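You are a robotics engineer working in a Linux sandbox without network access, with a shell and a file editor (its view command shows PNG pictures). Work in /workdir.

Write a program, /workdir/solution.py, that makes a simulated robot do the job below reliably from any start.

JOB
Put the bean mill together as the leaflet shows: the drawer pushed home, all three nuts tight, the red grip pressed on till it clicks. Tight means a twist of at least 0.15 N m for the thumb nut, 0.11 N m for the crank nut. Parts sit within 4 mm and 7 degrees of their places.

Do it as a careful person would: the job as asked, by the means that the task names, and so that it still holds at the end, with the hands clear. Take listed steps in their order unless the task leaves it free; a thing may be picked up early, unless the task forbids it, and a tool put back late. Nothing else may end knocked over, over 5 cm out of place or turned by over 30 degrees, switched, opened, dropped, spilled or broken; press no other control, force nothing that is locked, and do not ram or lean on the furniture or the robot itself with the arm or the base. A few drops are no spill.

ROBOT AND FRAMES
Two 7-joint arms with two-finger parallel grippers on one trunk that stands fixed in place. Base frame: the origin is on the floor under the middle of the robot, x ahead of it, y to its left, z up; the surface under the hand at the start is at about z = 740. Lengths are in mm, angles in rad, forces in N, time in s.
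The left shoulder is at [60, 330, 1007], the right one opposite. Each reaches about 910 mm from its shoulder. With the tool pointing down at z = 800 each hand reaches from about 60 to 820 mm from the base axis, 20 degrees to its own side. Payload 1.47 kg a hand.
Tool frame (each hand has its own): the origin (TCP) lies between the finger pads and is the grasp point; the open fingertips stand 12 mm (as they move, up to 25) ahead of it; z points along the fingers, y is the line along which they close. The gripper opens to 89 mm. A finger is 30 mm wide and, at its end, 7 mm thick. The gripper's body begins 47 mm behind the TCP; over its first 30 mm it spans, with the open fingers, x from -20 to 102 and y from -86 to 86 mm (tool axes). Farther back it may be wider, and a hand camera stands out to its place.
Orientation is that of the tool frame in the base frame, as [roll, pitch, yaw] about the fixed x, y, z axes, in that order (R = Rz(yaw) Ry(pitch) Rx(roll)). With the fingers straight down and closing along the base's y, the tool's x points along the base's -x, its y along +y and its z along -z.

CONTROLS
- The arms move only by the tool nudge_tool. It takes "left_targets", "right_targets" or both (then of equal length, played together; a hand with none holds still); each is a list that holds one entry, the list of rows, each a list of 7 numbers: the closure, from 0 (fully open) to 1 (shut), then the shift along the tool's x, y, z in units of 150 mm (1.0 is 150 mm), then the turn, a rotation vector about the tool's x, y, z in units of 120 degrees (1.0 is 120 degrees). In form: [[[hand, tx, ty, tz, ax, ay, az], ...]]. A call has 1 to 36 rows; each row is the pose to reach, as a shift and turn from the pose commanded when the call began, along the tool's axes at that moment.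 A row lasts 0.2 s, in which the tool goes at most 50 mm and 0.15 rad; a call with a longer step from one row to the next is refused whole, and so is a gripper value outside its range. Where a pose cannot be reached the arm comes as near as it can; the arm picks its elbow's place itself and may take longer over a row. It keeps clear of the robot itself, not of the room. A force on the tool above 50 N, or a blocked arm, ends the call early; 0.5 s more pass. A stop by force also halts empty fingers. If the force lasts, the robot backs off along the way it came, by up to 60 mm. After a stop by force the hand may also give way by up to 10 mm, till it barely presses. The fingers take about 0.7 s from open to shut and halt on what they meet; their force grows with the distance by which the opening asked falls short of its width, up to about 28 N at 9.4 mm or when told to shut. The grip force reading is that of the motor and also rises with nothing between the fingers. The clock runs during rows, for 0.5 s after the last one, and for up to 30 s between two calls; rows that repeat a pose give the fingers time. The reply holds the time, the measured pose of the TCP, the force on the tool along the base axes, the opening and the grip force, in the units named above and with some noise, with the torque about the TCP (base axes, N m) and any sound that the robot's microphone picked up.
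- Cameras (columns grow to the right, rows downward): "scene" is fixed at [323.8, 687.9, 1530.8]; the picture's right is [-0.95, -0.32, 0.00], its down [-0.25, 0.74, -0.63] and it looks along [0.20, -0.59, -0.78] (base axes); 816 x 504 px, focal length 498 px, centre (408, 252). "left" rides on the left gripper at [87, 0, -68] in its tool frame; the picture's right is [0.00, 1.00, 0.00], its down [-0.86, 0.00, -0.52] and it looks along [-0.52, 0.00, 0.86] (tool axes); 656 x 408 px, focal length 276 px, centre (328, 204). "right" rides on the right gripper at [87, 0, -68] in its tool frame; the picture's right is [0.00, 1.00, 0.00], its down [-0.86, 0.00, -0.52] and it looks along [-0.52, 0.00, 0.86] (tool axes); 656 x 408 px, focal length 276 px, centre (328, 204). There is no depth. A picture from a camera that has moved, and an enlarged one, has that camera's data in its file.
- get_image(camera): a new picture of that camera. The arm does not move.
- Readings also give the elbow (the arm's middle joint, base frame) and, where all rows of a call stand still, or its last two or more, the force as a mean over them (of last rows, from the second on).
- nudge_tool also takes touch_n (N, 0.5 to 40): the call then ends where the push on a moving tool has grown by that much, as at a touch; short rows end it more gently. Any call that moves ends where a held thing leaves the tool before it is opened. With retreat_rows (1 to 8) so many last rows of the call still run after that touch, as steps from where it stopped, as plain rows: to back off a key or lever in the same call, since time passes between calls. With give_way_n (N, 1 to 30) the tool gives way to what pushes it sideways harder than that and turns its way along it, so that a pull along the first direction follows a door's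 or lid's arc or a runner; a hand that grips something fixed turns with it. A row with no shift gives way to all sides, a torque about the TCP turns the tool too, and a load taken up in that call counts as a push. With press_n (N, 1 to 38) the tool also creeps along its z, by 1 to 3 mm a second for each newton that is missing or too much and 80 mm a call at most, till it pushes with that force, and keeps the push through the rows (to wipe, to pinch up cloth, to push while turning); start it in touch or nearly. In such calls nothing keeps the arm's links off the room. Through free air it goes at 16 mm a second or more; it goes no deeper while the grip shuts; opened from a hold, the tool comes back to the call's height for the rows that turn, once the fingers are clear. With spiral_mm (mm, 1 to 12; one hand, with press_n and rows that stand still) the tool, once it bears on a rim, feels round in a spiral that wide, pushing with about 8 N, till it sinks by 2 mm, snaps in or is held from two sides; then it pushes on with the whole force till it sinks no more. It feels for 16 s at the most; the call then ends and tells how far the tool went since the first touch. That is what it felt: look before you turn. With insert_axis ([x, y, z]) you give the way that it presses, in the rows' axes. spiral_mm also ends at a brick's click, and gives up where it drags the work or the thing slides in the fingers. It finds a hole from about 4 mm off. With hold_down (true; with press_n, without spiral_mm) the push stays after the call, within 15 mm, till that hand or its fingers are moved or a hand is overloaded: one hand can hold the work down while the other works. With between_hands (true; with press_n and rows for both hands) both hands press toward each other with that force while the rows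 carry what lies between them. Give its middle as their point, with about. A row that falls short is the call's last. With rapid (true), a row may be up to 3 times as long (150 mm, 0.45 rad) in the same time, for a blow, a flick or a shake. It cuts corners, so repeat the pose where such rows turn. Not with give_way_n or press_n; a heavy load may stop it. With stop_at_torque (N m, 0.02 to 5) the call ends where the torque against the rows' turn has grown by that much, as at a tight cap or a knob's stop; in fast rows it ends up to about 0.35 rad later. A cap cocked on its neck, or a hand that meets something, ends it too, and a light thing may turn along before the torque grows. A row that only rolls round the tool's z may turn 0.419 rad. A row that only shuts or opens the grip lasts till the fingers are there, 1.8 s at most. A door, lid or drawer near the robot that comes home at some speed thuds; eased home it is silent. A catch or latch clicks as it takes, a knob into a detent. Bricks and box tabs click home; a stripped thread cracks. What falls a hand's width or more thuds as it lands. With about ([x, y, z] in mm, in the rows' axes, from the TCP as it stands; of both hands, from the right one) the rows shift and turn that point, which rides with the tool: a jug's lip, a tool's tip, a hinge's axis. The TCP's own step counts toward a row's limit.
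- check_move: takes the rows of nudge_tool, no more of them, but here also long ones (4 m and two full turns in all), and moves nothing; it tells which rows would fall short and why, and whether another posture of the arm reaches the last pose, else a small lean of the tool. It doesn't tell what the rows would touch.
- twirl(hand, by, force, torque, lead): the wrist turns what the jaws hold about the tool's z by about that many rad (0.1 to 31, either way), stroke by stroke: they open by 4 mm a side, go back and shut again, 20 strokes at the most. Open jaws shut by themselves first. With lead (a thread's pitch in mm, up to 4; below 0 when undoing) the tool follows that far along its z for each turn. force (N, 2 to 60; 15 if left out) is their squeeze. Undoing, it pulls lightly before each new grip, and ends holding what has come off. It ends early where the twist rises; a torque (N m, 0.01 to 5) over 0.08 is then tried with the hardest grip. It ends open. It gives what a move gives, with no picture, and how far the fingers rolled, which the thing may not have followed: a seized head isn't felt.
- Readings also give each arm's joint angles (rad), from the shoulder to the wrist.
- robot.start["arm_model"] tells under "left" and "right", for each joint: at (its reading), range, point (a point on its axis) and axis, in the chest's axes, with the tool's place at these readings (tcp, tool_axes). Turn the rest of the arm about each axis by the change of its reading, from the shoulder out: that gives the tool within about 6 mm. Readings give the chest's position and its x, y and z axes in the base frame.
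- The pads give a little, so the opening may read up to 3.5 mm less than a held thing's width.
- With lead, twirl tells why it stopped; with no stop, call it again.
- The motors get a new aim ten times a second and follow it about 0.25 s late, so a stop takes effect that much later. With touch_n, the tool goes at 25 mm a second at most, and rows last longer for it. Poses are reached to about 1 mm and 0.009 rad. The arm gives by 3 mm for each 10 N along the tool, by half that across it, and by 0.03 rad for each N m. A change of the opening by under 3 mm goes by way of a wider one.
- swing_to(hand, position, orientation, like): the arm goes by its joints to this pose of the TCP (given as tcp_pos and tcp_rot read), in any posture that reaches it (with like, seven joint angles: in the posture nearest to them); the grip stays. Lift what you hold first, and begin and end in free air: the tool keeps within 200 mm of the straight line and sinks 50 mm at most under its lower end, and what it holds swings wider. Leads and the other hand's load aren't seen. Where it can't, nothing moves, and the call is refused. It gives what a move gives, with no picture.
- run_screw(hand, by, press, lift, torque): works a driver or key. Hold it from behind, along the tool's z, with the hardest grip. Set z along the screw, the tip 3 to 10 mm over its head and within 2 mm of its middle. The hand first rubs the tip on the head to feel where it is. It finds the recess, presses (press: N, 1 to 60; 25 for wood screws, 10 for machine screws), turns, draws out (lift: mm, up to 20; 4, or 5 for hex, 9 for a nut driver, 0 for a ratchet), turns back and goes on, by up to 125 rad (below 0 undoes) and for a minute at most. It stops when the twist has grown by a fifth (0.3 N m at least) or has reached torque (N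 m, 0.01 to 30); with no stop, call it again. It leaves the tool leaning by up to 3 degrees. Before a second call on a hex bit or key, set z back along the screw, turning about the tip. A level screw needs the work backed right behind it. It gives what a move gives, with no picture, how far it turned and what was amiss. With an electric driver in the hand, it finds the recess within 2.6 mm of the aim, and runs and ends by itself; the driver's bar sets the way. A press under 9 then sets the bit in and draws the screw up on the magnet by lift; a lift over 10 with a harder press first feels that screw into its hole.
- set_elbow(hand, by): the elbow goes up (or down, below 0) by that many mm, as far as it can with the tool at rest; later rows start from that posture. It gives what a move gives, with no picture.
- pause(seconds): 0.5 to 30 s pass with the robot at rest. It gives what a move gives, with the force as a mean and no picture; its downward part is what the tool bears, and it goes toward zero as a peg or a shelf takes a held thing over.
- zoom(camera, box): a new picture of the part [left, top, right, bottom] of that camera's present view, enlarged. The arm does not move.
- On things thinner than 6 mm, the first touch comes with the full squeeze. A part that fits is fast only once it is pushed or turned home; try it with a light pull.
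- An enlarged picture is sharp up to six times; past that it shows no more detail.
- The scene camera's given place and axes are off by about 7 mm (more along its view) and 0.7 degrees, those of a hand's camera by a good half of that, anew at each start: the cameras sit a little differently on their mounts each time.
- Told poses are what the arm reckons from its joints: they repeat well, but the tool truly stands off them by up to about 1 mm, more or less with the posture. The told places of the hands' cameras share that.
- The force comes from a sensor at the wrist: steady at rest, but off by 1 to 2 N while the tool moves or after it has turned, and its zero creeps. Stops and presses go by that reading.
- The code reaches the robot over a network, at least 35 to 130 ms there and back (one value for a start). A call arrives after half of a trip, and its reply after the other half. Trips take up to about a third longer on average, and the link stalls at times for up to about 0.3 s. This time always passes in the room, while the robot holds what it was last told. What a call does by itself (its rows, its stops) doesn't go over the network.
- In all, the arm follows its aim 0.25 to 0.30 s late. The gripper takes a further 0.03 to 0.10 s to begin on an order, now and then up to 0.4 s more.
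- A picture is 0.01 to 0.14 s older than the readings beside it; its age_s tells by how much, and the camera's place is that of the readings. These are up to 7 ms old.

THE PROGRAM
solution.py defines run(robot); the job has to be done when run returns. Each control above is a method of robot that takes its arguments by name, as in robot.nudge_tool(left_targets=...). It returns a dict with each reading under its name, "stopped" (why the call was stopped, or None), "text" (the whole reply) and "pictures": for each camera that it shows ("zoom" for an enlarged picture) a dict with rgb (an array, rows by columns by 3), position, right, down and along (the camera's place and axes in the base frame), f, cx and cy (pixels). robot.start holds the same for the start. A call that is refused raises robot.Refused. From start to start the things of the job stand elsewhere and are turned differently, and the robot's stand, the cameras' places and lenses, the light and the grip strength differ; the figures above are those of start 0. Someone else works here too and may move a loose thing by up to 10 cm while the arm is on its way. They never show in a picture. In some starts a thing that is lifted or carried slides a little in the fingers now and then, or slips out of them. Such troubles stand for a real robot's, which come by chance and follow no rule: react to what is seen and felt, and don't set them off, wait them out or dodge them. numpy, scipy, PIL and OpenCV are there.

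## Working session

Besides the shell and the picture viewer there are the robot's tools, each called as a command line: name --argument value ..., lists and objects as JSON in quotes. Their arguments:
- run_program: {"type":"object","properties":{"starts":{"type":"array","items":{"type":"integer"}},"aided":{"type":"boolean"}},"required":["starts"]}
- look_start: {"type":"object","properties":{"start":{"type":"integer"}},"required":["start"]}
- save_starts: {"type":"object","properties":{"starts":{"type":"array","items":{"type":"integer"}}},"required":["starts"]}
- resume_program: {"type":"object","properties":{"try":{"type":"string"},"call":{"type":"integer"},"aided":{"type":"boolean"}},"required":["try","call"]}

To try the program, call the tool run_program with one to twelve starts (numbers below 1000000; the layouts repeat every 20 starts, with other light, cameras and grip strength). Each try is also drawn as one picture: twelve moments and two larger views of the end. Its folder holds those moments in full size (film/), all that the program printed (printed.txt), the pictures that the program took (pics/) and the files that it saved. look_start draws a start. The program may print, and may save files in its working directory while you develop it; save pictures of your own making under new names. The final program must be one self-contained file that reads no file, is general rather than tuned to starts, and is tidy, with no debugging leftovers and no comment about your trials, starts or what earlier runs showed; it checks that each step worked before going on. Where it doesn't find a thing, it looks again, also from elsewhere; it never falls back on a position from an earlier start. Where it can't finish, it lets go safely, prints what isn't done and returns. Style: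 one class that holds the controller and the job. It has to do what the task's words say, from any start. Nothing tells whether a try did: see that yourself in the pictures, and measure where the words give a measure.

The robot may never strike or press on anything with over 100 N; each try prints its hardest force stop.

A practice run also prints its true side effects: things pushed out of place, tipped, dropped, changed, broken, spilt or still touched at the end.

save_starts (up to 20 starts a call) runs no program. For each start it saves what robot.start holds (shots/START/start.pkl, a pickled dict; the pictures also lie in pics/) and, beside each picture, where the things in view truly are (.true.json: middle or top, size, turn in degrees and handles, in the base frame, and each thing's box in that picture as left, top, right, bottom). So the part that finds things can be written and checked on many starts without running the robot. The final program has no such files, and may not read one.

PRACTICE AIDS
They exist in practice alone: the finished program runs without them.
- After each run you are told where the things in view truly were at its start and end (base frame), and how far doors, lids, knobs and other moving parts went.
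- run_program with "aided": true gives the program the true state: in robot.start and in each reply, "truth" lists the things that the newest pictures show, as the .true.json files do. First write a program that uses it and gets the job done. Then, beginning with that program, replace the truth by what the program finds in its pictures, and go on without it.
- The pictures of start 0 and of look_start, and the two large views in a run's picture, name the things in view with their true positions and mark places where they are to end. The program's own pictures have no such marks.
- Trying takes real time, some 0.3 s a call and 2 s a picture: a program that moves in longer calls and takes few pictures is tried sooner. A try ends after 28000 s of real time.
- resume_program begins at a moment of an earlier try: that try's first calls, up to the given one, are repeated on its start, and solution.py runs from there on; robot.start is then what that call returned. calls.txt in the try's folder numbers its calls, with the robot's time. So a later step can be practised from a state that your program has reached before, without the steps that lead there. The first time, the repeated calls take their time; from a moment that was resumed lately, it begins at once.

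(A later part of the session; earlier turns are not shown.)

```bash
cd /workdir; cat src/e_ctl.py src/f_find.py
```

```text
# ------------------------------------------------------------------------------- the controller

class BeanMill:
    """Controls the robot through the job.

    A step that goes wrong raises RuntimeError; the step is then begun again from a fresh look.
    """

    def __init__(self, robot):
        start = robot.start
        chest = at(*start["chest position"])
        chest[:3, :3] = np.transpose(start["chest axes"])
        self.robot = robot
        self.state = dict(start)
        self.arms = {hand: make_arm(start["arm_model"][hand], chest) for hand in HANDS}
        self.lenses = {hand: make_view(start["pictures"][hand]) for hand in HANDS}
        self.told_mount = {hand: inverse(self.tool(hand)) @ self.lenses[hand].camera for hand in HANDS}
        self.correction = {hand: np.eye(4) for hand in HANDS}
        self.asked = {hand: FULLY_OPEN for hand in HANDS}
        self.held = {hand: None for hand in HANDS}
        self.things = []
        self.last_seen = {}
        self.table = 740.0
        self.ground = None
        self.fence = np.zeros((1, 3))
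        self.clicked = False

    # ---------------------------------------------------------------------- readings and moves

    def call(self, control, **arguments):
        try:
            reply = getattr(self.robot, control)(**arguments)
        except self.robot.Refused as refusal:
            raise RuntimeError(f"{control} was refused: {refusal}") from None
        self.state.update(reply)
        for sound in re.findall(r"\b(snap|click|pop)\b", reply["text"]):
            self.clicked = sound != "pop"
        for hand, load in self.held.items():
            if load:
                load.pose = self.tool(hand) @ load.grasp
                if self.width(hand) < min(0.45 * load.hold.width - 0.8, 4):
                    self.held[hand] = None
                    self.forget(load)
                    raise RuntimeError(f"the {load.name} slipped out of the fingers")
        return reply

    def tool(self, hand):
        pose = at(*self.state[f"{hand}_tcp_pos"])
        pose[:3, :3] = Rotation.from_euler("xyz", self.state[f"{hand}_tcp_rot"]).as_matrix()
        return pose

    def width(self, hand):
        return self.state[f"{hand}_gripper_width"]

    def force(self, hand):
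        return np.array(self.state[f"{hand}_wrist_force"])

    def slack(self, hand, poses):
        return postures(self.arms[hand], poses)[1]

    def play(self, hand, poses, **options):
        """One call that takes the tool through poses, a row for each."""
        now = inverse(self.tool(hand))
        closure = float(np.clip(1 - self.asked[hand] / FULLY_OPEN, 0, 1))
        rows = []
        for pose in poses:
            shift, spin = difference(np.eye(4), now @ pose)
            rows.append([closure, *(shift / 150).tolist(), *(spin / np.radians(120)).tolist()])
        return self.call("nudge_tool", **{f"{hand}_targets": [rows]}, **options)

    def follow(self, hand, corners, step=40.0, **options):
        """Moves through poses in straight pieces, in as few calls as fit; ends at the first stop."""
        rows, last = [], self.tool(hand)
        for corner in corners:
            shift, spin = difference(last, corner)
            count = int(max(length(shift) / step, length(spin) / 0.13)) + 1
            rows += [nudged(last, shift * k / count, spin * k / count) for k in range(1, count + 1)]
            last = corner
        while True:
            turned = np.array([length(difference(self.tool(hand), row)[1]) for row in rows[:36]])
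            count = np.argmax(np.r_[turned, PI] > 2.4)
            reply = self.play(hand, rows[:count], **options)
            rows = rows[count:]
            if not rows or reply["stopped"] or "out of reach" in reply["text"]:
                return reply

    def shift(self, hand, vector, step=40.0, **options):
        return self.follow(hand, [nudged(self.tool(hand), vector)], step, **options)

    def open_to(self, hand, opening, rows=1):
        self.asked[hand] = opening
        return self.play(hand, [self.tool(hand)] * rows)

    def settle(self, hand, goal, spot=(0, 0, 0)):
        """Corrects the tool's pose until a spot that rides on it is where the goal puts it."""
        for enough in (0.3, 0.4, 0.55, 0.7):
            now = self.tool(hand)
            miss = carry(goal, spot) - carry(now, spot)
            if length(miss * (1, 1, 0.3)) < enough:
                return
            self.play(hand, [nudged(now, miss * 0.8)] * 2)

    def cloud(self, without=()):
        """Points on all that the hands must keep clear of."""
        return np.vstack([self.fence] + [points_of(thing) for thing in self.standing(without)])

    def standing(self, without=()):
        return [thing for thing in self.things if all(thing is not other for other in (*without, *self.held.values()))]

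    def crossing(self, hand, start, goal):
        """The way between two tool poses, round the shoulder and within the wrist's range."""
        arm, shift = self.arms[hand], goal[:3, 3] - start[:3, 3]
        shoulder = arm.points[0, :2]
        nearest = min(280, length(start[:2, 3] - shoulder), length(goal[:2, 3] - shoulder))
        tipping = unit(np.cross(start[:3, 2], goal[:3, 2])) * lean_of(inverse(start) @ goal)
        short, ways = yaw_of(inverse(nudged(start, 0, tipping)) @ goal), []
        for roll in (short, short - 2 * PI, short + 2 * PI):
            count = int(max(length(shift) / 28, np.hypot(roll, length(tipping)) / 0.105)) + 1
            way = [nudged(start, shift * s, tipping * s) @ at(yaw=roll * s) for s in np.linspace(0, 1, count + 1)]
            for pose in way:
                out = pose[:2, 3] - shoulder
                pose[:2, 3] = shoulder + out * max(1, nearest / length(out))
                from_ends = min(length(pose[:2, 3] - end[:2, 3]) for end in (start, goal))
                pose[2, 3] = max(pose[2, 3], self.table + min(3 * from_ends, 130))
            wrist = np.unwrap(np.r_[self.state[f"{hand}_joint angles"][6], postures(arm, way)[0][:, 6]])[1:]
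            excess = wrist - np.clip(wrist, min(-2.6, wrist[0], wrist[-1]), max(2.6, wrist[0], wrist[-1]))
            way = [pose @ at(yaw=-arm.sense * angle) for pose, angle in zip(way, excess)]
            ways.append((abs(wrist[-1]) > PI, len(way), way))
        return min(ways, key=lambda entry: entry[:2])[2]

    def cleared(self, hand, poses, margins=16.0):
        """Some tool poses, each raised till the hand and its load clear everything by its margin."""
        load, cloud, result = self.held[hand], self.cloud(), []
        tree, opening = cKDTree(cloud), max(self.width(hand), self.asked[hand])

        def gap(pose):
            points = carry(pose @ load.grasp, load.shape.cloud) if load else carry(pose, [(0, 0, 20)])
            return min(hand_gap(pose, opening, cloud, 1), tree.query(points, distance_upper_bound=30)[0].min())

        for pose, margin in zip(poses, np.broadcast_to(margins, len(poses))):
            while gap(pose) < margin and pose[2, 3] < self.table + 420:
                pose = raised(pose, 6)
            result.append(pose)
        return result

    def travel(self, hand, goal):
        """Goes to a pose in an arch over all that stands in the way."""
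        way = self.crossing(hand, self.tool(hand), goal)
        numbers = np.arange(len(way))
        way = self.cleared(hand, way, np.minimum(8 * np.minimum(numbers, numbers[::-1]), 20))
        heights = maximum_filter1d([pose[2, 3] for pose in way], 3)
        arch = np.minimum(np.maximum.accumulate(heights), np.maximum.accumulate(heights[::-1])[::-1])
        way = [raised(pose, height - pose[2, 3]) for pose, height in zip(way, arch)]
        reply = self.follow(hand, [way[0], *way, way[-1], goal], 32 if self.held[hand] else 45)
        if reply["stopped"] or length(self.tool(hand)[:3, 3] - goal[:3, 3]) > 5:
            raise RuntimeError(f"the {hand} hand did not get where it was sent")
        self.lift_elbow(hand)

    def lift_elbow(self, hand):
        """Brings the elbow back up where it has drifted to the side."""
        _, pitch, twist = self.state[f"{hand}_joint angles"][:3]
        if abs(np.sin(pitch) * np.sin(twist)) > 0.5:
            self.call("set_elbow", hand=hand, by=200)

    # --------------------------------------------------------------------------------- looking

    def camera_at(self, hand, tool):
        """The whole view that a hand's camera has from a tool pose, without a picture."""
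        lens = self.lenses[hand]
        return SimpleNamespace(camera=tool @ self.told_mount[hand] @ self.correction[hand], f=lens.f,
                               centre=lens.centre, size=lens.size)

    def look(self, hand, points=None, margin=10.0):
        """Takes a picture, enlarged to some points and a margin round them."""
        if points is None:
            picture = self.call("get_image", camera=hand)["pictures"][hand]
        else:
            whole = self.camera_at(hand, self.tool(hand))
            pixels = np.clip(project(whole, points), 0, whole.size)
            extent = np.ptp(pixels, axis=0) + 2 * margin * pixels_per_mm(whole, np.mean(points, axis=0))
            half = whole.size / 2 * np.clip((extent / whole.size).max(), 1 / 6, 1)
            middle = np.clip((pixels.min(0) + pixels.max(0)) / 2, half, whole.size - half)
            picture = self.call("zoom", camera=hand, box=np.r_[middle - half, middle + half].tolist())
            picture = picture["pictures"]["zoom"]
        view = make_view(picture, self.correction[hand])
        view.hand, view.covers = hand, [body(hand_shape(self.width(hand)), self.tool(hand)), *self.standing()]
        view.covers += [body(load.shape, load.pose) for load in self.held.values() if load]
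        return view

    def calibrate(self, hand, least):
        """Finds how a camera truly sits on its mount, from where it sees the open fingers."""
        tool, fingers = self.tool(hand), finger_shape(self.width(hand))
        views = [self.look(hand, half, 12) for half in np.array_split(carry(tool, fingers.points), 2)]
        for view in views:
            view.covers = []
        camera, found = views[0].camera, []
        for roll in (-0.014, -0.007, 0, 0.007, 0.014):
            for nearest in range(-21, 21, 7):
                poses = [moved_in(camera, tool, (0, 0, nearest + depth, 0, 0, roll)) for depth in range(7)]
                seen = search(fingers, poses, disc(14, 0.5) @ camera[:3, :3].T, views, 0.5)
                seen = fit(fingers, seen, views, (5, 5, 5, 0.01, 0.01, 0.01), 1.0)
                found.append((agreement(fingers, seen, views, 0.1), seen))
        score, seen = best_of(found)
        if score < least:
            return False
        self.correction[hand] = self.correction[hand] @ inverse(camera) @ tool @ inverse(seen) @ camera
        return True

    def rest_pose(self, hand):
        shoulder = self.arms[hand].points[0]
        side = np.sign(shoulder[1])
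        return at(shoulder[0] + 290, shoulder[1] + 110 * side, self.table + 340, PI) @ DOWN

    def unfold(self):
        """Moves both hands aside and up, into the elbow-up posture that all planning assumes."""
        for hand in HANDS:
            self.shift(hand, self.rest_pose(hand)[:3, 3] - self.tool(hand)[:3, 3])
        for hand in HANDS:
            self.swing(hand, self.rest_pose(hand))

    def swing(self, hand, goal):
        self.call("swing_to", hand=hand, position=goal[:3, 3].tolist(),
                  orientation=Rotation.from_matrix(goal[:3, :3]).as_euler("xyz").tolist(),
                  like=postures(self.arms[hand], [goal])[0][0].tolist())


    def flipped(self, hand):
        return abs(self.state[f"{hand}_joint angles"][4]) > 1.6

    def rest(self, hand):
        if length(self.tool(hand)[:3, 3] - self.rest_pose(hand)[:3, 3]) > 20:
            self.travel(hand, self.rest_pose(hand))
        if self.flipped(hand) or abs(self.state[f"{hand}_joint angles"][2]) > 1.0:
            self.swing(hand, self.rest_pose(hand))

    def make_room_for(self, hand):
        """Takes the other hand out of the way, and this one out of a posture with the wrist bent the wrong way."""
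        self.rest(HANDS[hand == "left"])
        if self.flipped(hand) and not self.held[hand]:
            self.rest(hand)

    # --------------------------------------------------------------------------------- finding

    def visit(self, hand, x, y, tilt):
        """Takes a hand's camera high above a place."""
        pose = at(x, y, self.table + 345, PI) @ DOWN @ turn(y=tilt)
        self.make_room_for(hand)
        self.asked[hand] = 0 if self.held[hand] else FULLY_OPEN
        self.travel(hand, nudged(pose, (x - (pose @ self.told_mount[hand])[0, 3], 0, 0)))

    def survey(self, offset):
        """Pictures of the whole table, from stations moved to the side by an offset."""
        views = []
        for number, (hand, y) in enumerate(LANES):
            for x, tilt, stretch in ROWS[::(-1) ** number]:
                self.visit(hand, x, y + offset, tilt)
                for side in (-1, 1):
                    corners = [(a, y + offset + side * b, self.table + 10) for a in stretch for b in (-50, 330)]
                    views.append(self.look(hand, corners, 0))
        return views

    def views_of(self, point, margin):
        """Pictures of what lies around a point, from three sides."""
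        hand, x, views = HANDS[int(point[1] < 0)], np.clip(point[0] + 40, 420, 640), []
        tilt = np.clip(0.42 + np.arctan2(point[0] - x, self.table + 420 - point[2]), 0.1, 0.6)
        for y in sorted(np.clip(point[1], -330, 330) + (-110, 0, 110), reverse=self.tool(hand)[1, 3] > point[1]):
            self.visit(hand, x, y, tilt)
            views.append(self.look(hand, [point], margin))
        return views

    def missing(self):
        names = list(INVENTORY)
        for thing in self.things:
            names.remove(thing.name)
        return names

    def add(self, name, pose):
        last = self.last_seen.get(name, pose)
        thing = SimpleNamespace(name=name, shape=SHAPES[name], pose=last, home=pose[:3, 3], fitted=False)
        self.things.insert(0, thing)
        self.relocate(thing, pose)
        return thing

    def relocate(self, thing, pose):
        """Notes a thing's new pose. The fitted parts go with the stand, and the spindle goes with its block."""
        for other in self.standing():
            stuck_in = other.name == "spindle" and length((other.pose - thing.pose)[:3, 3]) < 15
            if thing.name == "stand" and other.fitted or thing.name == "block" and stuck_in:
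                other.pose = pose @ inverse(thing.pose) @ other.pose
        thing.pose = pose

    def forget(self, thing):
        self.last_seen[thing.name] = thing.pose
        self.things = [other for other in self.things if other is not thing]

    def stands(self, pose):
        return lean_of(pose) < 0.08 and abs(pose[2, 3] - self.table) < 5

    def grounded(self, name, pose):
        """A measured pose, put right on the table if it is close to that."""
        gap = carry(pose, SHAPES[name].cloud)[:, 2].min() - self.table
        if abs(gap) > 4 or name == "spindle" and lean_of(pose) < TUMBLED:
            return pose
        if lean_of(pose) < 0.04 + 3 / SHAPES[name].radius:
            return at(*carry(pose, (0, 0, SHAPES[name].height / 2))[:2], self.table, yaw_of(pose))
        return raised(pose, -gap)

    def spots(self, step, ledges):
        """A grid of places on the free table and, if asked, on the ledges above it."""
        grid = np.mgrid[150:1000:step, -500:600:step, self.table:self.table + 1].reshape(3, -1).T
        grid = grid[cKDTree(self.cloud()[:, :2]).query(grid[:, :2], distance_upper_bound=9)[0] > 8]
        return np.vstack([grid] + [carry(thing.pose, np.unique(surface(ledge, step), axis=0))
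                                   for thing in self.things for ledge in LEDGES.get(thing.name, ()) if ledges])

    def mask(self, things, views):
        """Wipes known things out of some views. Of those on which a part may lie, only the edges go."""
        for thing in things:
            for view in views:
                blank(thing, view, not (thing.fitted or thing.name in LEDGES or thing.name == "spindle"))

    def recognise(self, views):
        """Finds the things as they are laid out, upright on the table, the most striking first."""
        for name in self.missing():
            form = SHAPES[name]
            if name == "spindle":
                holes = [raised(thing.pose, 4) for thing in self.things if thing.name == "block"]
                score, pose = (1, holes[0]) if holes else (0, None)
            else:
                score, pose = sightings(form, views, self.spots(1.7 * form.blur, False), form.blur)[0]
            if score > 0.25:
                self.mask([self.add(name, pose)], views)

    def clues(self, name, views, spots, count):
        """Poses in which a lost thing may rest on some spots, or below where it was last seen; the best first."""
        form, last = SHAPES[name], self.last_seen.get(name)
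        attitudes = (UPRIGHT, SIDES[name], DOWN) if name in SIDES else (UPRIGHT,)
        found = [entry for attitude in ((SIDES[name],) if name == "spindle" else attitudes)
                 for entry in sightings(form, views, spots, form.blur, attitude, count)]
        above = [raised(thing.pose, 4) for thing in self.things if (name, thing.name) == ("spindle", "block")]
        for pose in above + [last] * (last is not None):
            falls = [raised(pose, -depth) for depth in np.arange(-3, pose[2, 3] - self.table + 3, 3)]
            pose = search(form, falls or [pose], disc(8, 1), views, form.blur / 2)
            found.append((merit(form, pose, views, form.blur / 2) + 0.08, pose))
        found = [(score - (last is not None and length((pose - last)[:2, 3]) / 1200), pose)
                 for score, pose in found if score > 0.1]
        return [pose for _, pose in sorted(found, key=lambda entry: -entry[0])]

    def examine(self, name, guess):
        """Score and pose of a thing near a guess, from a closer look."""
        form = SHAPES[name]
        middle, base = carry(guess, form.middle), carry(guess, form.cloud)[:, 2].min()
        views = self.views_of(middle, form.radius + 25)
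        for view in views:
            view.covers.append(body(form, guess))
        self.mask(self.standing(), views)
        guesses = self.clues(name, views, disc(16, 1.7 * form.blur) + (*middle[:2], base), 1)
        guesses = [pose for pose in guesses if length(carry(pose, form.middle) - middle) < 50][:7]
        return best_of([pin_down(form, pose, views, self.table) for pose in (guess, *guesses)])

    def find_lost(self, views):
        """Looks for the missing things in some views, however they may lie, and examines what might be them."""
        self.mask(self.standing(), views)
        for name in self.missing():
            form, tried, found = SHAPES[name], [], [(0, None)]
            for guess in self.clues(name, views, self.spots(1.7 * form.blur, True), 6):
                middle = carry(guess, form.middle)
                if len(tried) < 3 and best_of(found)[0] < 0.35 and all(length(middle - other) > 15 for other in tried):
                    tried.append(middle)
                    found.append(self.examine(name, guess))
            score, pose = best_of(found)
            if score > 0.27:
                self.mask([self.add(name, self.grounded(name, pose))], views)

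    def take_stock(self):
        """Calibrates the cameras, finds the things, and notes how far the table is known to be there and free."""
        for hand, y in LANES[::-2]:
            for x, tilt, least in ((560, 0.55, 0.55), (420, 0.1, 0.5), (480, 0.35, 0.35)):
                self.visit(hand, x, y, tilt)
                if self.calibrate(hand, least):
                    break
            else:
                raise RuntimeError(f"the {hand} camera could not be calibrated")
        self.things = []
        self.recognise(self.survey(0))
        for offset in (-60, 60):
            if self.missing():
                self.find_lost(self.survey(offset))
        self.thing("stand")
        points = np.vstack([points_of(thing) for thing in self.things])
        self.ground = ConvexHull(points[points[:, 2] < self.table + 3, :2]).equations
        far, left = points[:, :2].max(0)
        walls = (box(far + 20, far + 20, -700, 700, 0, 400), box(200, far, left + 60, left + 260, 55, 55))
        self.fence = np.vstack([surface(wall, 14) for wall in walls]) + (0, 0, self.table)

    def thing(self, name, fitted=None):
        """A thing by its name, if asked a fitted or a loose one. One that is lost is looked for."""
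        for offset in (30, -60, None):
            for thing in self.things:
                if thing.name == name and fitted in (None, thing.fitted):
                    return thing
            if offset is not None:
                self.find_lost(self.survey(offset))
        raise RuntimeError(f"no {name} is to be found")

    def look_around(self, place):
        """Checks the loose things around a place, and finds those again that have moved."""
        views = self.views_of((*place, self.table + 10), 160)
        for thing in self.standing():
            held_fast = thing.fitted or thing.name in ("leaflet", "spindle") and lean_of(thing.pose) < TUMBLED
            if not held_fast and length(thing.pose[:2, 3] - place) < 140:
                shown = sum(len(edges[0]) for _, edges in sighted(thing.shape, thing.pose, views))
                if not self.refit(thing, views, (3, 3, 0, 0, 0, 0.05), 6, least=0.28):
                    if shown > len(thing.shape.points) / 2:
                        self.forget(thing)
        for view in views:
            del view.covers[1:]
        self.find_lost(views)

    def refit(self, thing, views, freedom, radius=0.0, guesses=None, least=0.22):
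        """Measures a thing anew and tells whether it is there.

        It is taken to be close to its old pose, unless it is seen clearly better at one of some guesses,
        each shifted by up to a radius.
        """
        form = thing.shape
        poses = [fit(form, thing.pose, views, freedom, 1.0)]
        if radius or guesses:
            guess = search(form, guesses or [thing.pose], disc(radius, 0.6), views, 0.5)
            poses.append(fit(form, guess, views, freedom, 0.8))
        scores = [agreement(form, pose, views) - 0.015 * number for number, pose in enumerate(poses)]
        if max(scores) < least:
            return False
        self.relocate(thing, poses[np.argmax(scores)])
        return True
```

```bash
cd /workdir; cat src/g_handle.py
```

```text
    # -------------------------------------------------------------------------------- planning

    def effort(self, hand, poses, opening, cloud, rise, slant=1.05):
        """How awkward it is to come down on each of an array of tool poses; infinite where it can't be done."""
        costs = np.full(poses.shape[:-2], np.inf)
        steep = (poses[..., 2, 2] < -np.cos(slant)) & (np.abs(poses[..., 2, 1]) < 0.6)
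        if not steep.any():
            return costs
        _, first, back = np.unique(poses[steep].round(2) + 0, axis=0, return_index=True, return_inverse=True)
        distinct = poses[steep][first]
        joints, slack = postures(self.arms[hand], np.concatenate([distinct, raised(distinct, rise)]))
        slack, (bend, roll) = slack.reshape(2, -1).min(0), np.abs(joints[:len(distinct), 5:].T)
        across = -np.sign(self.arms[hand].points[0, 1]) * distinct[:, 1, 3]
        cost = 3 * np.maximum(0.3 - np.minimum(slack, bend), 0) + 0.15 * roll + np.maximum(across, 0) / 300
        for number, pose in enumerate(distinct):
            possible = slack[number] > 0 and across[number] < 260 and hand_bottom(pose, opening) > self.table
            gap = hand_gap(pose, opening, cloud) if possible else 0
            cost[number] += 12 / gap + 6 * abs(pose[2, 1]) if gap > 3 else np.inf
        costs[steep] = cost[back.ravel()]
        return costs

    def easiest(self, hands, poses, opening, cloud):
        """The cost, the hand and the pose for the least awkward of some tool poses."""
        costs = np.array([self.effort(hand, np.array(poses), opening, cloud, 60, 1.25) for hand in hands])
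        hand, number = np.unravel_index(costs.argmin(), costs.shape)
        return costs.min(), hands[hand], poses[number]

    def holder(self, part):
        return next((hand for hand in HANDS if self.held[hand] is part), None)

    def choices(self, part, spare_holds):
        """The ways to grip a part: an extra cost, the hold and its grasps."""
        if self.holder(part):
            yield 0, part.hold, inverse(part.grasp)[None]
            return
        for number, way in enumerate([HOLDS[part.name], *spare_holds]):
            for tilt in (0, 0.25, -0.25, 0.4, 0.55, -0.55):
                yield max(4 * tilt, -6 * tilt) + 3 * number, way, grasps(way, tilt)
        if lean_of(part.pose) > TUMBLED:
            way = hold(WAISTS[part.name][0], None)
            for extra, inset, depth in ((0, 0, 8), (1.5, 10, 6), (4, 13, 3)):
                options = level_roll(part.pose) @ turning_grasps(part.name, inset, depth)
                yield extra, way, options[[hand_gap(grasp, way.opening, part.shape.cloud) > 3 for grasp in options]]
            if part.shape.height < 60:
                yield 5, hold(part.shape.height, None), level_roll(part.pose) @ endwise_grasps(part.shape.height)

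    def plan(self, part, goals, rise, spare_holds):
        """The easiest way to take a part to one of some poses, or None: its cost, hand, hold, grasp and goal."""
        threaded = part.name in ("cone burr", "auger") and goals[0][2, 3] > self.table + 60
        cloud, best = self.cloud([part, self.thing("spindle")] if threaded else [part]), None
        for extra, way, options in self.choices(part, spare_holds):
            for hand in [self.holder(part)] if self.holder(part) else HANDS:
                if best and best.cost < extra + 0.6:
                    continue
                taking = np.full(len(options), float(extra))
                if not self.holder(part):
                    taking += self.effort(hand, part.pose @ options, way.opening, cloud, 70)
                usable = options[np.isfinite(taking)]
                cost = self.effort(hand, np.array(goals)[:, None] @ usable, way.width + 9, cloud, rise)
                cost += taking[np.isfinite(taking)]
                if cost.min(initial=np.inf) < (best.cost if best else np.inf):
                    goal, grasp = np.unravel_index(cost.argmin(), cost.shape)
                    best = SimpleNamespace(cost=cost.min(), hand=hand, hold=way, grasp=usable[grasp], goal=goals[goal])
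        return best

    def room_for(self, thing, pose, others):
        """How far a thing at a pose is from a tree of level points, up to 40 mm; 0 if it might be off the table."""
        points = carry(pose, thing.shape.cloud[::len(thing.shape.cloud) // 80 + 1])[:, :2]
        on_table = (points @ self.ground[:, :2].T + self.ground[:, 2]).max() < 0
        return min(others.query(points, distance_upper_bound=40)[0].min(), 40) if on_table else 0

    def free_places(self, part, attitudes, near, taboo):
        """Groups of poses in which a part can rest clear of all else and of some taboo points, the best first."""
        others = cKDTree(np.vstack([self.cloud([part]), taboo])[:, :2])
        level = self.table + (11 if lean_of(part.pose) > TUMBLED else 0)
        attitudes, places = [resting(part.shape, attitude) for attitude in attitudes], []
        for x, y, _ in disc(400, 20) + (*near, 0):
            poses = at(x, y, level) @ attitudes
            rooms = np.array([self.room_for(part, pose, others) for pose in poses])
            if rooms.max() > 12:
                places.append((np.hypot(x - near[0], y - near[1]) - 5 * rooms.max(), poses[rooms > 0.8 * rooms.max()]))
        places = [poses for _, poses in sorted(places, key=lambda entry: entry[0])]
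        return [np.vstack(group) for group in (places[:4], places[4:40:4], places[40:400:30]) if group]

    def can_raise(self, part, lying, cloud):
        """Whether a hand can come at a lying part from the side of its top, to stand it up."""
        spot = at(*carry(lying, part.shape.middle), np.arctan2(lying[1, 2], lying[0, 2])) @ turn(y=0.75)
        poses = [spot @ at(yaw=side) @ DOWN @ at(z=-25) for side in (0, PI)]
        return self.easiest(HANDS, poses, WAISTS[part.name][0] + 14, cloud)[0] < 3

    def resting_places(self, part, near, taboo):
        """Groups of poses in which to put a part down, as nearly upright as a quarter turn can bring it.

        One that has tumbled may else go on its side, or as it is, to a place where it is easier to get at.
        """
        turns, lean = np.array([at(yaw=angle) for angle in np.arange(8) * PI / 4]), lean_of(part.pose)
        if part.name != "spindle" and lean < 2:
            righted = nudged(part.pose, 0, unit(np.cross(part.pose[:3, 2], (0, 0, 1))) * min(lean, 1.5))
            yield from self.free_places(part, turns @ righted, near, taboo)
        elif part.name == "spindle" and self.holder(part):
            yield raised(self.thing("block").pose, 4) @ turns
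        if lean > TUMBLED:
            side = turn(y=lean - 1.5) if lean > 2.5 and part.name not in ("bridge", "crank") else SIDES[part.name]
            sides = np.vstack([at(yaw=heading) @ side @ turns for heading in np.arange(4) * PI / 2])
            cloud, taboo = self.cloud([part]), np.vstack([taboo, points_of(part)])
            for group in self.free_places(part, sides @ inverse(level_roll(part.pose)), near, taboo):
                yield [pose for pose in group if self.can_raise(part, pose, cloud)]
            yield from self.free_places(part, turns @ part.pose, near, taboo)

    # -------------------------------------------------------------------------------- handling

    def measure_part(self, hand, part):
        form = part.shape
        if abs(part.pose[2, 2]) < 0.97 or part.name in ("stand", "block", "drawer", "bridge", "crank"):
            turns = np.linspace(-0.08, 0.08, 7)
        else:
            turns = yaws(form, 1.5)
        view = self.look(hand, points_of(part), 12)
        if not self.refit(part, [view], (3, 3, 0, 0, 0, 0.1), 7, [nudged(part.pose, 0, (0, 0, yaw)) for yaw in turns]):
            raise RuntimeError(f"the {part.name} is not where it was")

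    def close_on(self, part, plan, clear):
        hand, way, goal = plan.hand, plan.hold, part.pose @ plan.grasp
        self.follow(hand, [drawn_back(goal, clear)])
        touched = self.follow(hand, [drawn_back(goal, 0.5)], 5, touch_n=6)["stopped"]
        if touched and self.tool(hand)[2, 3] > goal[2, 3] + 2.5:
            raise RuntimeError(f"the fingers met something on the way to the {part.name}")
        self.open_to(hand, 0, 2)
        if abs(self.width(hand) + 1 - way.width) > way.leeway:
            raise RuntimeError(f"the fingers did not close on the {part.name}")
        part.grasp = inverse(self.tool(hand)) @ part.pose
        part.grasp[1, 3] = inverse(plan.grasp)[1, 3]
        part.hold, self.held[hand] = way, part

    def take_hold(self, part, goals, rise, spare_holds=()):
        """Grips a part so that it can go to one of some poses; gives the plan, or None if there is no way to."""
        for _ in range(3):
            plan = self.plan(part, goals, rise, spare_holds)
            if plan is None or self.holder(part):
                return plan
            planned = part.pose @ plan.grasp
            clear = points_of(part)[:, 2].max() - hand_bottom(planned, plan.hold.opening) + 6
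            self.make_room_for(plan.hand)
            self.asked[plan.hand] = plan.hold.opening
            self.travel(plan.hand, drawn_back(planned, clear + 25))
            self.measure_part(plan.hand, part)
            if length(difference(planned, part.pose @ plan.grasp)[1]) < 0.3:
                self.close_on(part, plan, clear)
                return plan
        raise RuntimeError(f"it is not clear how the {part.name} is turned")

    def pick_up(self, part, goals, rise, spare_holds=()):
        """Like take_hold, and lifts the part."""
        lifted, plan = self.holder(part), self.take_hold(part, goals, rise, spare_holds)
        if plan is None or lifted:
            return plan
        hand, tool = plan.hand, self.tool(plan.hand)
        if self.follow(hand, self.cleared(hand, [raised(tool, 30)], 8), 8, touch_n=14)["stopped"]:
            self.follow(hand, [tool], 3, touch_n=20)
            self.let_go(hand, 10)
            raise RuntimeError(f"the {part.name} is stuck")
        return plan

    def look_at_load(self, hand):
        """Checks how the held part sits in the fingers; tells whether it has slid."""
        part, tool = self.held[hand], self.tool(hand)
        view = self.look(hand, points_of(part), 12)
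        score, pose = in_fingers(part.shape, part.pose, view, tool)
        if score < 0.18:
            raise RuntimeError(f"the {part.name} is not seen in the fingers")
        same = fit(part.shape, part.pose, [view], (0.5, 0.5, 0, 0, 0, 0), 1.0, view.camera)
        slid = agreement(part.shape, same, [view], 0.3) < score - 0.06
        part.pose = pose if slid else same
        part.grasp = inverse(tool) @ part.pose
        return slid

    def let_go(self, hand, rise):
        part, self.held[hand] = self.held[hand], None
        self.open_to(hand, max(part.hold.width, self.width(hand)) + 9, 2)
        self.follow(hand, [drawn_back(self.tool(hand), rise)], 15)

    def carry_to(self, hand, poses, step=40.0, **options):
        """Moves the held part through poses; tells whether it met something."""
        grasp = inverse(self.held[hand].grasp)
        return bool(self.follow(hand, [pose @ grasp for pose in poses], step, **options)["stopped"])

    def hover(self, hand, pose):
        """Brings the held part exactly to a pose."""
        grasp = self.held[hand].grasp
        self.carry_to(hand, [pose], 12)
        self.settle(hand, pose @ inverse(grasp), grasp[:3, 3])

    def set_aside(self, part, near, taboo=np.empty((0, 3)), tries=3):
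        """Puts a part on a free place of the table, upright if it can; tells whether there is a way to."""
        sure, spare_holds = self.stands(part.pose), SPARE_HOLDS.get(part.name, ())
        groups = (goals for goals in self.resting_places(part, near, taboo) if len(goals))
        plan = next(filter(None, (self.pick_up(part, goals, 60, spare_holds) for goals in groups)), None)
        if plan is None:
            return False
        hand, goal = plan.hand, plan.goal
        self.travel(hand, raised(goal, 30) @ inverse(part.grasp))
        try:
            self.look_at_load(hand)
        except RuntimeError:
            if not self.held[hand]:
                raise
            sure = False
        self.hover(hand, raised(goal, 25))
        if self.carry_to(hand, [raised(goal, 8)], 4, touch_n=5):
            if tries > 1:
                self.shift(hand, (0, 0, 30), 8)
                return self.set_aside(part, near, np.vstack([taboo, points_of(part)]), tries - 1)
        else:
            self.carry_to(hand, [raised(goal, -18)], 1.5, touch_n=4)
        self.let_go(hand, part.shape.height + 20)
        if sure and self.stands(part.pose):
            part.pose = goal
        else:
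            self.forget(part)
            self.look_around(goal[:2, 3])
        return True

    def slide(self, thing, goals):
        """Slides the stand or the block over the table to one of some poses; tells whether there is a way to."""
        before, plan = thing.pose, self.take_hold(thing, goals, 60)
        if plan is None:
            return False
        self.shift(plan.hand, (plan.goal[:3, 3] - thing.pose[:3, 3]) * (1, 1, 0), 3)
        self.let_go(plan.hand, thing.shape.height - plan.hold.spot[2] + 20)
        thing.pose, after = before, thing.pose
        self.relocate(thing, after)
        return True

    def thin_out(self, part):
        """Moves the nearest thing that hems a part in; tells whether there is one that can be moved."""
        own = cKDTree(points_of(part)[:, :2])
        gaps = [(own.query(points_of(thing)[:, :2])[0].min(), thing) for thing in self.standing([part])]
        for gap, thing in sorted((entry for entry in gaps if entry[0] < 70), key=lambda entry: entry[0]):
            if thing.name == "block" or thing.name == "stand" and not self.part_at("spindle", SEATS["spindle"].pose):
                riders = [other for other in self.things if other.name == "spindle" or other.fitted]
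                others = cKDTree(self.cloud([thing, part, *riders])[:, :2])
                goals = [at(*thing.home + shift, yaw_of(thing.pose)) for shift in disc(LEEWAY, 6)]
                goals = [goal for goal in goals if self.room_for(thing, goal, own) > gap + 5
                         and self.room_for(thing, goal, others) > 6 and length((goal - thing.pose)[:2, 3]) > 10]
                if goals and self.slide(thing, sorted(goals, key=lambda goal: -length((goal - part.pose)[:2, 3]))[:3]):
                    return True
            elif thing.name in SEATS and thing.name != "spindle" and not thing.fitted:
                if self.set_aside(thing, thing.pose[:2, 3], disc(70 + part.shape.radius, 10) + points_of(part).mean(0)):
                    return True
        return False

    def fetch(self, name, goals, rise):
        """Takes up a loose part so that it can go to one of some poses on the stand; gives the hand and that pose."""
        for _ in range(7):
            part, stand = self.thing(name, False), self.thing("stand").pose
            if name == "spindle" or self.holder(part) or self.stands(part.pose):
                plan = self.pick_up(part, [stand @ goal for goal in goals], rise)
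                if plan:
                    return plan.hand, inverse(stand) @ plan.goal
            if not (self.set_aside(part, BETWEEN_HANDS) or self.thin_out(part)):
                break
        raise RuntimeError(f"no hand can take the {name} to its place")
```

```bash
cd /workdir; cat src/h_job.py src/z_run.py
```

```text
    # ------------------------------------------------------------------------------ the drawer

    def measure_stand(self, hand):
        """Measures the stand with the hand that is to work on it, since each arm errs in its own way."""
        stand = self.thing("stand")
        view = self.look(hand, points_of(stand))
        guesses = [stand.pose @ at(yaw=angle) for angle in np.linspace(-0.045, 0.045, 7)]
        if not self.refit(stand, [view], (3, 3, 0, 0, 0, 0.02), 8, guesses):
            raise RuntimeError("the stand is not where it was")
        return view

    def peer(self, hand, near, target):
        """Carries the held part to where, around a tool pose, the camera sees most of some points past it."""
        part = self.held[hand]

        def open_view(pose):
            view = self.camera_at(hand, pose)
            seen = in_sight(target, view.camera[:3, 3], [body(part.shape, pose @ part.grasp)])
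            seen &= in_frame(view, project(view, target))
            return seen.mean() + 2 * (self.slack(hand, [pose])[0] > 0) - 0.15 * (length((pose - near)[:2, 3]) > 100)

        back, side = unit(near[:3, 0] * (-1, -1, 0)), near[:3, 1]
        self.travel(hand, max(self.cleared(hand, [nudged(near, a * back + b * side) for a, b in PEERS]), key=open_view))

    def clear_drawer_way(self):
        """Sets aside the parts in front of the slot, and slides the stand off what must stay where it is."""
        stand, drawer = self.thing("stand"), self.thing("drawer")
        way = np.vstack([carry(at(0, y, 15), drawer.shape.cloud) for y in (-97, -60)])
        way = carry(stand.pose, np.vstack([way, surface(box(-48, 48, -138, -60, 30, 75), 5)]))
        movable = [thing for thing in self.things if thing.name not in ("leaflet", "block", "spindle")]
        fixed, own = cKDTree(self.cloud(movable)), points_of(stand)[::5]

        def room(shift):
            return min(7, fixed.query(np.vstack([way, own]) + shift, distance_upper_bound=8)[0].min())

        shift = max([np.zeros(3), *sorted(disc(LEEWAY, 4) + stand.home - stand.pose[:3, 3], key=length)], key=room)
        taboo = np.vstack([way + shift, own + shift]) if shift.any() else way
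        for part in self.standing([stand] if shift.any() else [stand, drawer]):
            if part.name in SEATS and part.name != "spindle" and cKDTree(taboo).query(points_of(part))[0].min() < 7:
                self.set_aside(part, part.pose[:2, 3], taboo)
        if length(shift) > 5 and not self.slide(stand, [nudged(stand.pose, shift)]):
            raise RuntimeError("no hand can slide the stand")

    def drawer_at(self, out, height=0.0):
        return self.thing("stand").pose @ SEATS["drawer"].pose @ at(0, -out, height)

    def put_in_drawer(self):
        hand, _ = self.fetch("drawer", [SEATS["drawer"].pose @ at(y=-90)], 80)
        stand, drawer = self.thing("stand"), self.held[hand]
        self.peer(hand, self.drawer_at(90, 60) @ inverse(drawer.grasp), carry(stand.pose, stand.shape.points))
        self.measure_stand(hand)
        self.look_at_load(hand)
        self.travel(hand, self.drawer_at(90, 60) @ inverse(drawer.grasp))
        if self.carry_to(hand, [self.drawer_at(90, 55), self.drawer_at(90, 9)], 5, touch_n=5):
            raise RuntimeError("something lies in front of the slot")
        for height in (1.5, 1.5, 0, 3):
            self.look_at_load(hand)
            self.hover(hand, self.drawer_at(89, height))
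            self.carry_to(hand, [self.drawer_at(42, height)], 3, touch_n=4)
            if length(drawer.pose[:2, 3] - self.drawer_at(42)[:2, 3]) < 12:
                break
            self.carry_to(hand, [self.drawer_at(89, height)], 5)
        else:
            raise RuntimeError("the drawer does not go into its slot")
        self.shift(hand, (0, 0, -4), 1, touch_n=3)
        self.let_go(hand, 45)
        drawer.fitted = True

    def push_drawer_home(self):
        """Pushes the knob with the edges of the fingers."""
        drawer = self.thing("drawer")
        ways = [at(0, -78, 11, yaw) @ DOWN @ at(z=-fingertip(6)) for yaw in (-PI / 2, PI / 2)]
        cost, hand, pose = self.easiest(HANDS, [drawer.pose @ way for way in ways], 6, self.cloud([drawer]))
        if cost == np.inf:
            raise RuntimeError("no hand can reach the drawer's knob")
        way, out = inverse(drawer.pose) @ pose, length(drawer.pose[:2, 3] - self.drawer_at(0)[:2, 3])
        self.make_room_for(hand)
        self.asked[hand] = 6
        self.travel(hand, self.drawer_at(out + 9, 45) @ way)
        if self.follow(hand, [self.drawer_at(out + 9) @ way], 5, touch_n=6)["stopped"]:
            raise RuntimeError("the fingers met something in front of the drawer")
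        self.follow(hand, [self.drawer_at(8) @ way], 4, touch_n=5)
        self.follow(hand, [self.drawer_at(-6) @ way], 1, touch_n=4)
        self.follow(hand, [self.drawer_at(12) @ way, self.drawer_at(12, 150) @ way, self.drawer_at(40, 170) @ way])
        self.open_to(hand, FULLY_OPEN)
        drawer.pose = self.drawer_at(0)
        views = [self.measure_stand(hand), self.look(hand, carry(drawer.pose, [(0, -50, 20)]), 40)]
        self.refit(drawer, views, (1, 1, 0, 0, 0, 0.005), 1, [self.drawer_at(out) for out in range(45)])
        if length(drawer.pose[:2, 3] - self.drawer_at(0)[:2, 3]) > 3:
            raise RuntimeError("the drawer is not home")

    # -------------------------------------------------------------------------------- stacking

    def on_course(self, name, goal, height):
        """The pose of a part on its way down to a pose on the stand, at a height above that."""
        pose = raised(self.thing("stand").pose @ goal, height)
        if name == "grip":
            pose[:2, 3] = carry(self.thing("crank").pose, (CRANK_ARM, 0, 20))[:2]
        elif height >= SEATS[name].on_spindle:
            spindle = self.thing("spindle")
            pose[:2, 3] = carry(spindle.pose, (0, 0, min(pose[2, 3] - spindle.pose[2, 3], spindle.shape.height)))[:2]
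            if SEATS[name].square:
                pose = pose @ at(yaw=wrapped(yaw_of(spindle.pose) - yaw_of(pose), PI / 2))
        return pose

    def measure_spindle(self, views):
        spindle = self.thing("spindle")
        braced = any(thing.name == "bridge" and thing.fitted for thing in self.things)
        leans = [turn(*tip / spindle.shape.height) for tip in disc(1.3 if braced else 9, 1.3)]
        if not self.refit(spindle, views, (0.5, 0.5, 0.5, 0.02, 0.02, 0.05), 1,
                          [upright(spindle.pose) @ lean for lean in leans], 0.15):
            raise RuntimeError("the spindle is not seen")
        self.refit(spindle, views, (0.3, 0.3, 0.3, 0.005, 0.005, 0.1), 0.6,
                   [spindle.pose @ at(yaw=angle) for angle in np.linspace(-PI / 4, PI / 4, 19)])

    def aim(self, hand, goal):
        """Carries the held part over its place, and measures that place from two sides and then the part."""
        part, stand = self.held[hand], self.thing("stand")
        entry = SEATS[part.name].entry

        def mouth():
            return carry(self.on_course(part.name, goal, entry), surface(box(-22, 22, -22, 22, -30, 0), 50))

        top = self.on_course(part.name, goal, entry + 22) @ inverse(part.grasp)
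        self.peer(hand, top, carry(self.on_course(part.name, goal, entry), disc(10, 3)))
        self.measure_stand(hand)
        views = [self.look(hand, mouth(), 4)]
        self.travel(hand, self.on_course(part.name, goal, entry + 22) @ inverse(part.grasp))
        views.append(self.look(hand, mouth(), 4))
        if part.name == "grip":
            self.measure_crank(views)
        elif entry > SEATS[part.name].on_spindle:
            self.measure_spindle(views)
        else:
            self.refit(stand, views, (1, 1, 0.5, 0, 0, 0.003))
        self.look_at_load(hand)

    def lower(self, hand, goal):
        """Lowers the held part by touch. Where it catches, it is lifted a little and tried a little off."""
        part = self.held[hand]
        way = SEATS[part.name]
        start, end, drift = way.entry + 3.5, way.drop or -4, np.zeros(3)

        def height():
            return part.pose[2, 3] - self.on_course(part.name, goal, 0)[2, 3]

        feelers = [feeler for feeler in FEELERS if way.lever or not feeler[2]]
        for _ in range(len(feelers)):
            ahead, aside, twist = feelers[0]
            tool = self.tool(hand)
            shift = drift + unit(tool[:3, 0] * (1, 1, 0)) * ahead + tool[:3, 1] * aside
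            spin = (0, 0, twist and twist / way.lever)
            levels = [start]
            while levels[-1] > end:
                wary = min(abs(levels[-1] - level) for level in (way.entry, way.on_spindle, 0)) < 5
                levels.append(max(end, levels[-1] - (1.2 if wary else 3)))
            course = [nudged(self.on_course(part.name, goal, level), shift, spin) for level in levels]
            self.hover(hand, course[0])
            free = self.force(hand)
            self.carry_to(hand, course[1:], 4, touch_n=4)
            push = (self.force(hand) - free) * (1, 1, 0)
            if height() >= way.caught and way.spiral:
                self.play(hand, [self.tool(hand)] * 3, press_n=4, spiral_mm=way.spiral,
                          insert_axis=(-tool[2, :3]).tolist())
            if height() < way.caught:
                return
            self.shift(hand, (0, 0, 5), 3)
            if self.look_at_load(hand):
                drift = np.zeros(3)
            elif length(push) > 1.8:
                drift = drift + 0.9 * unit(push)
            else:
                feelers.pop(0)
            start = max(height(), way.caught)
        raise RuntimeError(f"the {part.name} does not go down to its place")

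    def check_seated(self, hand, part, pose):
        """Sees that a part sits no higher than it should."""
        part.pose = pose
        view, guesses = self.look(hand, points_of(part), 12), [raised(pose, z) for z in range(-2, 30)]
        least = 0.4 if part.name == "hopper" else 0.15
        seen = self.refit(part, [view], (0.4, 0.4, 2, 0, 0, 0.03), part.shape.radius / 22, guesses, least)
        return seen and part.pose[2, 3] - pose[2, 3] < 3.5

    def part_at(self, name, pose):
        """The part of a name that is known to sit at a pose on the stand, if there is one."""
        for part in self.standing():
            x, y, z = part.pose[:3, 3] - carry(self.thing("stand").pose, pose[:3, 3])
            if part.name == name and np.hypot(x, y) < 7 and -10 < z < 3.5 and lean_of(part.pose) < 0.15:
                return part
        return None

    def put_on(self, name, pose):
        """Puts a part on the mill from above, and gives it."""
        way = SEATS[name]
        if way.square:
            pose = pose @ at(yaw=yaw_of(self.thing("spindle").pose) - yaw_of(self.thing("stand").pose))
        step = PI / 2 if way.square else SHAPES[name].symmetry or PI / 12
        goals = [pose @ at(0, 0, way.drop, angle) for angle in np.arange(0, 2 * PI - 0.01, step)]
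        hand, goal = self.fetch(name, goals, way.entry - way.drop + 35)
        part, goal = self.held[hand], raised(goal, -way.drop)
        self.aim(hand, goal)
        self.clicked = False
        self.lower(hand, goal)
        if name == "grip":
            self.press_grip(hand)
        self.let_go(hand, way.entry - way.drop + 25)
        part.pose = self.on_course(name, goal, 0)
        if not (name == "grip" and self.clicked or self.check_seated(hand, part, part.pose)):
            self.forget(part)
            raise RuntimeError(f"the {name} does not sit in its place")
        return part

    def stack(self, name, side=0.0):
        """Sees to it that a part sits on the mill, and gives it."""
        pose = at(yaw=side) @ SEATS[name].pose
        part = self.part_at(name, pose) or self.put_on(name, pose)
        part.fitted = True
        if name == "bridge":
            spindle = self.thing("spindle")
            spindle.pose = upright(spindle.pose)
        return part

    # -------------------------------------------------------------------------------- the nuts

    def twirl_grasp(self, nut, hands):
        way = HOLDS[nut.name]
        return self.easiest(hands, upright(nut.pose) @ grasps(way, 0), way.opening, self.cloud([nut]))

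    def screw(self, name, side, angle, torque, hands=HANDS):
        """Turns a nut by an angle, or till it takes a torque, as it must if the angle outruns the thread."""
        nut, stand, start = self.stack(name, side), self.thing("stand"), at(yaw=side) @ SEATS[name].pose
        cost, hand, pose = self.twirl_grasp(nut, hands)
        if cost == np.inf:
            raise RuntimeError(f"no hand can turn the {name}")
        grasp = inverse(upright(nut.pose)) @ pose
        if len(hands) > 1:
            self.make_room_for(hand)
        self.asked[hand] = HOLDS[name].opening
        self.travel(hand, raised(pose, 45))
        self.measure_stand(hand)
        self.refit(nut, [self.look(hand, points_of(nut))], (2, 2, 0, 0, 0, 0), 3)
        goal = upright(nut.pose) @ grasp
        if self.follow(hand, [raised(goal, 20), goal], 5, touch_n=6)["stopped"]:
            raise RuntimeError(f"the fingers met something on the way to the {name}")
        self.settle(hand, goal, (0, 0, 20))
        tight, turned = False, 0.0
        while angle - turned > 0.1 and not tight:
            reply = self.call("twirl", hand=hand, by=min(angle - turned, 30), lead=1, torque=torque)
            self.asked[hand] = self.width(hand)
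            turned += max(reply["fingers rolled"], 0.5)
            tight = "torque" in (reply["stopped"] or "")
        sunk = np.clip((stand.pose @ start)[2, 3] - nut.pose[2, 3] + turned / (2 * PI), 0, THREAD)
        self.shift(hand, (0, 0, 45), 15)
        self.unwind(hand)
        self.measure_stand(hand)
        self.check_seated(hand, nut, raised(stand.pose @ start, -sunk))
        if nut.pose[2, 3] > (stand.pose @ start)[2, 3] - THREAD + 3.5 or not tight and angle > 2 * PI * THREAD:
            self.forget(nut)
            raise RuntimeError(f"the {name} has not gone down its thread")

    def unwind(self, hand):
        """Rolls the wrist back from the end of its range."""
        roll = self.state[f"{hand}_joint angles"][6]
        back = (np.clip(roll, -1.5, 1.5) - roll) * self.arms[hand].sense
        self.play(hand, [self.tool(hand) @ at(yaw=back * k / 6) for k in range(1, 7)])

    def run_down_thumb_nut(self, side):
        """Stops just short of the bridge, which would tip if one nut alone bore on it."""
        sunk = (self.thing("stand").pose @ SEATS["thumb nut"].pose - self.stack("thumb nut", side).pose)[2, 3]
        self.screw("thumb nut", side, 2 * PI * (THREAD - 0.5 - (sunk if sunk > 2.5 else 0)), THUMB_NUT_TORQUE)

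    def measure_crank(self, views, turns=np.linspace(-0.06, 0.06, 7)):
        crank = self.thing("crank")
        guesses = [crank.pose @ at(yaw=angle) for angle in turns]
        if not self.refit(crank, views, (1, 1, 0.5, 0, 0, 0.03), 2, guesses, 0.15):
            raise RuntimeError("the crank is not seen")

    def tighten_crank_nut(self):
        """The crank turns with its nut, so the other hand's shut fingers stand in its way."""
        nut, stand = self.stack("crank nut"), self.thing("stand")
        cloud = np.vstack([self.cloud(), carry(stand.pose @ at(z=188), SWEEP)])
        stops = [stand.pose @ at(yaw=side) @ at(70, 0, 178, yaw) @ DOWN @ turn(y=tilt) @ at(z=-20)
                 for side in np.arange(12) * PI / 6 for lean in (0.9, 1.2) for slant in (-0.6, 0, 0.6)
                 for yaw, tilt in ((slant, lean), (slant + PI, -lean))]
        options = []
        for hand, helper in (HANDS, HANDS[::-1]):
            away = unit(self.arms[helper].points[0] - self.arms[hand].points[0])
            cost, _, stop = self.easiest([helper], [stop for stop in stops if stop[:3, 2] @ away < -0.45], 4, cloud)
            options.append((cost + self.twirl_grasp(nut, [hand])[0], hand, helper, stop))
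        cost, hand, helper, stop = min(options, key=lambda option: option[0])
        if cost == np.inf:
            raise RuntimeError("the crank can't be held while its nut is turned")
        self.make_room_for(helper)
        self.asked[helper] = 4
        self.travel(helper, stop)
        self.screw("crank nut", 0, 70, CRANK_NUT_TORQUE, [hand])
        self.rest(hand)
        self.follow(helper, [self.tool(helper) @ at(z=-30), raised(self.tool(helper) @ at(z=-30), 70)], 15)
        self.rest(helper)

    def find_crank(self):
        """Sees which way the crank points on the stand."""
        crank = self.thing("crank")
        _, hand, pose = self.twirl_grasp(self.stack("crank nut"), HANDS)
        self.make_room_for(hand)
        self.asked[hand] = FULLY_OPEN
        self.travel(hand, raised(pose, 60))
        self.measure_stand(hand)
        crank.pose = upright(crank.pose)
        self.measure_crank([self.look(hand, carry(crank.pose, arc(90, 10)))], np.arange(0, 2 * PI, 0.015))
        return wrapped(yaw_of(crank.pose) - yaw_of(self.thing("stand").pose))

    # -------------------------------------------------------------------------------- the grip

    def press_grip(self, hand):
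        """Presses till the grip has clicked; where no click is heard, a light pull tells whether it is fast."""
        for force in (6, 12, 20, 28):
            self.play(hand, [self.tool(hand)] * 10, press_n=force)
            if self.clicked:
                return
        self.play(hand, [self.tool(hand)] * 10, press_n=1)
        fast = self.shift(hand, (0, 0, 5), 0.5, touch_n=3)["stopped"]
        self.shift(hand, (0, 0, -8), 1, touch_n=5)
        if not fast and not self.clicked:
            raise RuntimeError("the grip does not click on")

    def put_on_grip(self):
        """Turns the crank by its nut till it lies along the bridge, as in the leaflet, and puts the grip on."""
        side = self.find_crank()
        for _ in range(2):
            if abs(side) > 0.1:
                self.screw("crank nut", 0, side % (2 * PI), CRANK_NUT_TORQUE)
                side = self.find_crank()
        self.put_on("grip", at(yaw=side) @ SEATS["grip"].pose).fitted = True

    # --------------------------------------------------------------------------------- the job

    def steps(self):
        stacked = ("bush", "ring burr", "spindle", "cone burr", "auger", "hopper", "bridge")
        return [
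            ("unfold the arms", self.unfold),
            ("find the parts", self.take_stock),
            ("clear the drawer's way", self.clear_drawer_way),
            ("put in the drawer", self.put_in_drawer),
            ("push the drawer home", self.push_drawer_home),
            *((f"put on the {name}", self.stack, name) for name in stacked),
            ("put on the first thumb nut", self.stack, "thumb nut", PI),
            ("put on the second thumb nut", self.stack, "thumb nut", 0),
            ("run the first thumb nut down", self.run_down_thumb_nut, PI),
            ("tighten the second thumb nut", self.screw, "thumb nut", 0, 60, THUMB_NUT_TORQUE),
            ("tighten the first thumb nut", self.screw, "thumb nut", PI, 60, THUMB_NUT_TORQUE),
            ("put on the crank", self.stack, "crank"),
            ("put on the crank nut", self.stack, "crank nut"),
            ("tighten the crank nut", self.tighten_crank_nut),
            ("press on the grip", self.put_on_grip),
        ]

    def free_hands(self):
        for hand in sorted(HANDS, key=lambda side: -self.tool(side)[2, 3]):
            if not self.held[hand] and self.asked[hand] == 0:
                self.open_to(hand, min(self.width(hand) + 10, FULLY_OPEN), 2)
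            if self.tool(hand)[2, 3] < self.table + 300:
                self.follow(hand, self.cleared(hand, [raised(self.tool(hand), 10)], 8), 10)

    def recover(self):
        """Gets the hands free after a mishap, and sees what has changed where it happened."""
        hand = max(HANDS, key=lambda side: length(self.tool(side)[:3, 3] - self.rest_pose(side)[:3, 3]))
        place = self.tool(hand)[:2, 3]
        self.free_hands()
        load = self.held[hand]
        if load and load.name != "spindle":
            self.set_aside(load, load.home[:2])
        if not self.held[hand]:
            self.look_around(place)

    def persist(self, action, *arguments):
        """Tries a step several times; tells whether it worked."""
        for attempt in range(6):
            try:
                if attempt:
                    self.recover()
                action(*arguments)
                return True
            except Exception as trouble:
                self.report(f"Trouble: {trouble}.")
        return False

    def report(self, text):
        print(text)

    def withdraw(self):
        self.free_hands()
        for hand in HANDS:
            load = self.held[hand]
            if load:
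                self.set_aside(load, load.pose[:2, 3])
        for hand in sorted(HANDS, key=lambda side: -self.tool(side)[2, 3]):
            self.rest(hand)

    def assemble(self):
        steps = self.steps()
        while steps and self.persist(*steps[0][1:]):
            steps.pop(0)
        self.persist(self.withdraw)
        self.report("Not done: " + "; ".join(step[0] for step in steps) if steps else "The bean mill is assembled.")


def run(robot):
    BeanMill(robot).assemble()
```

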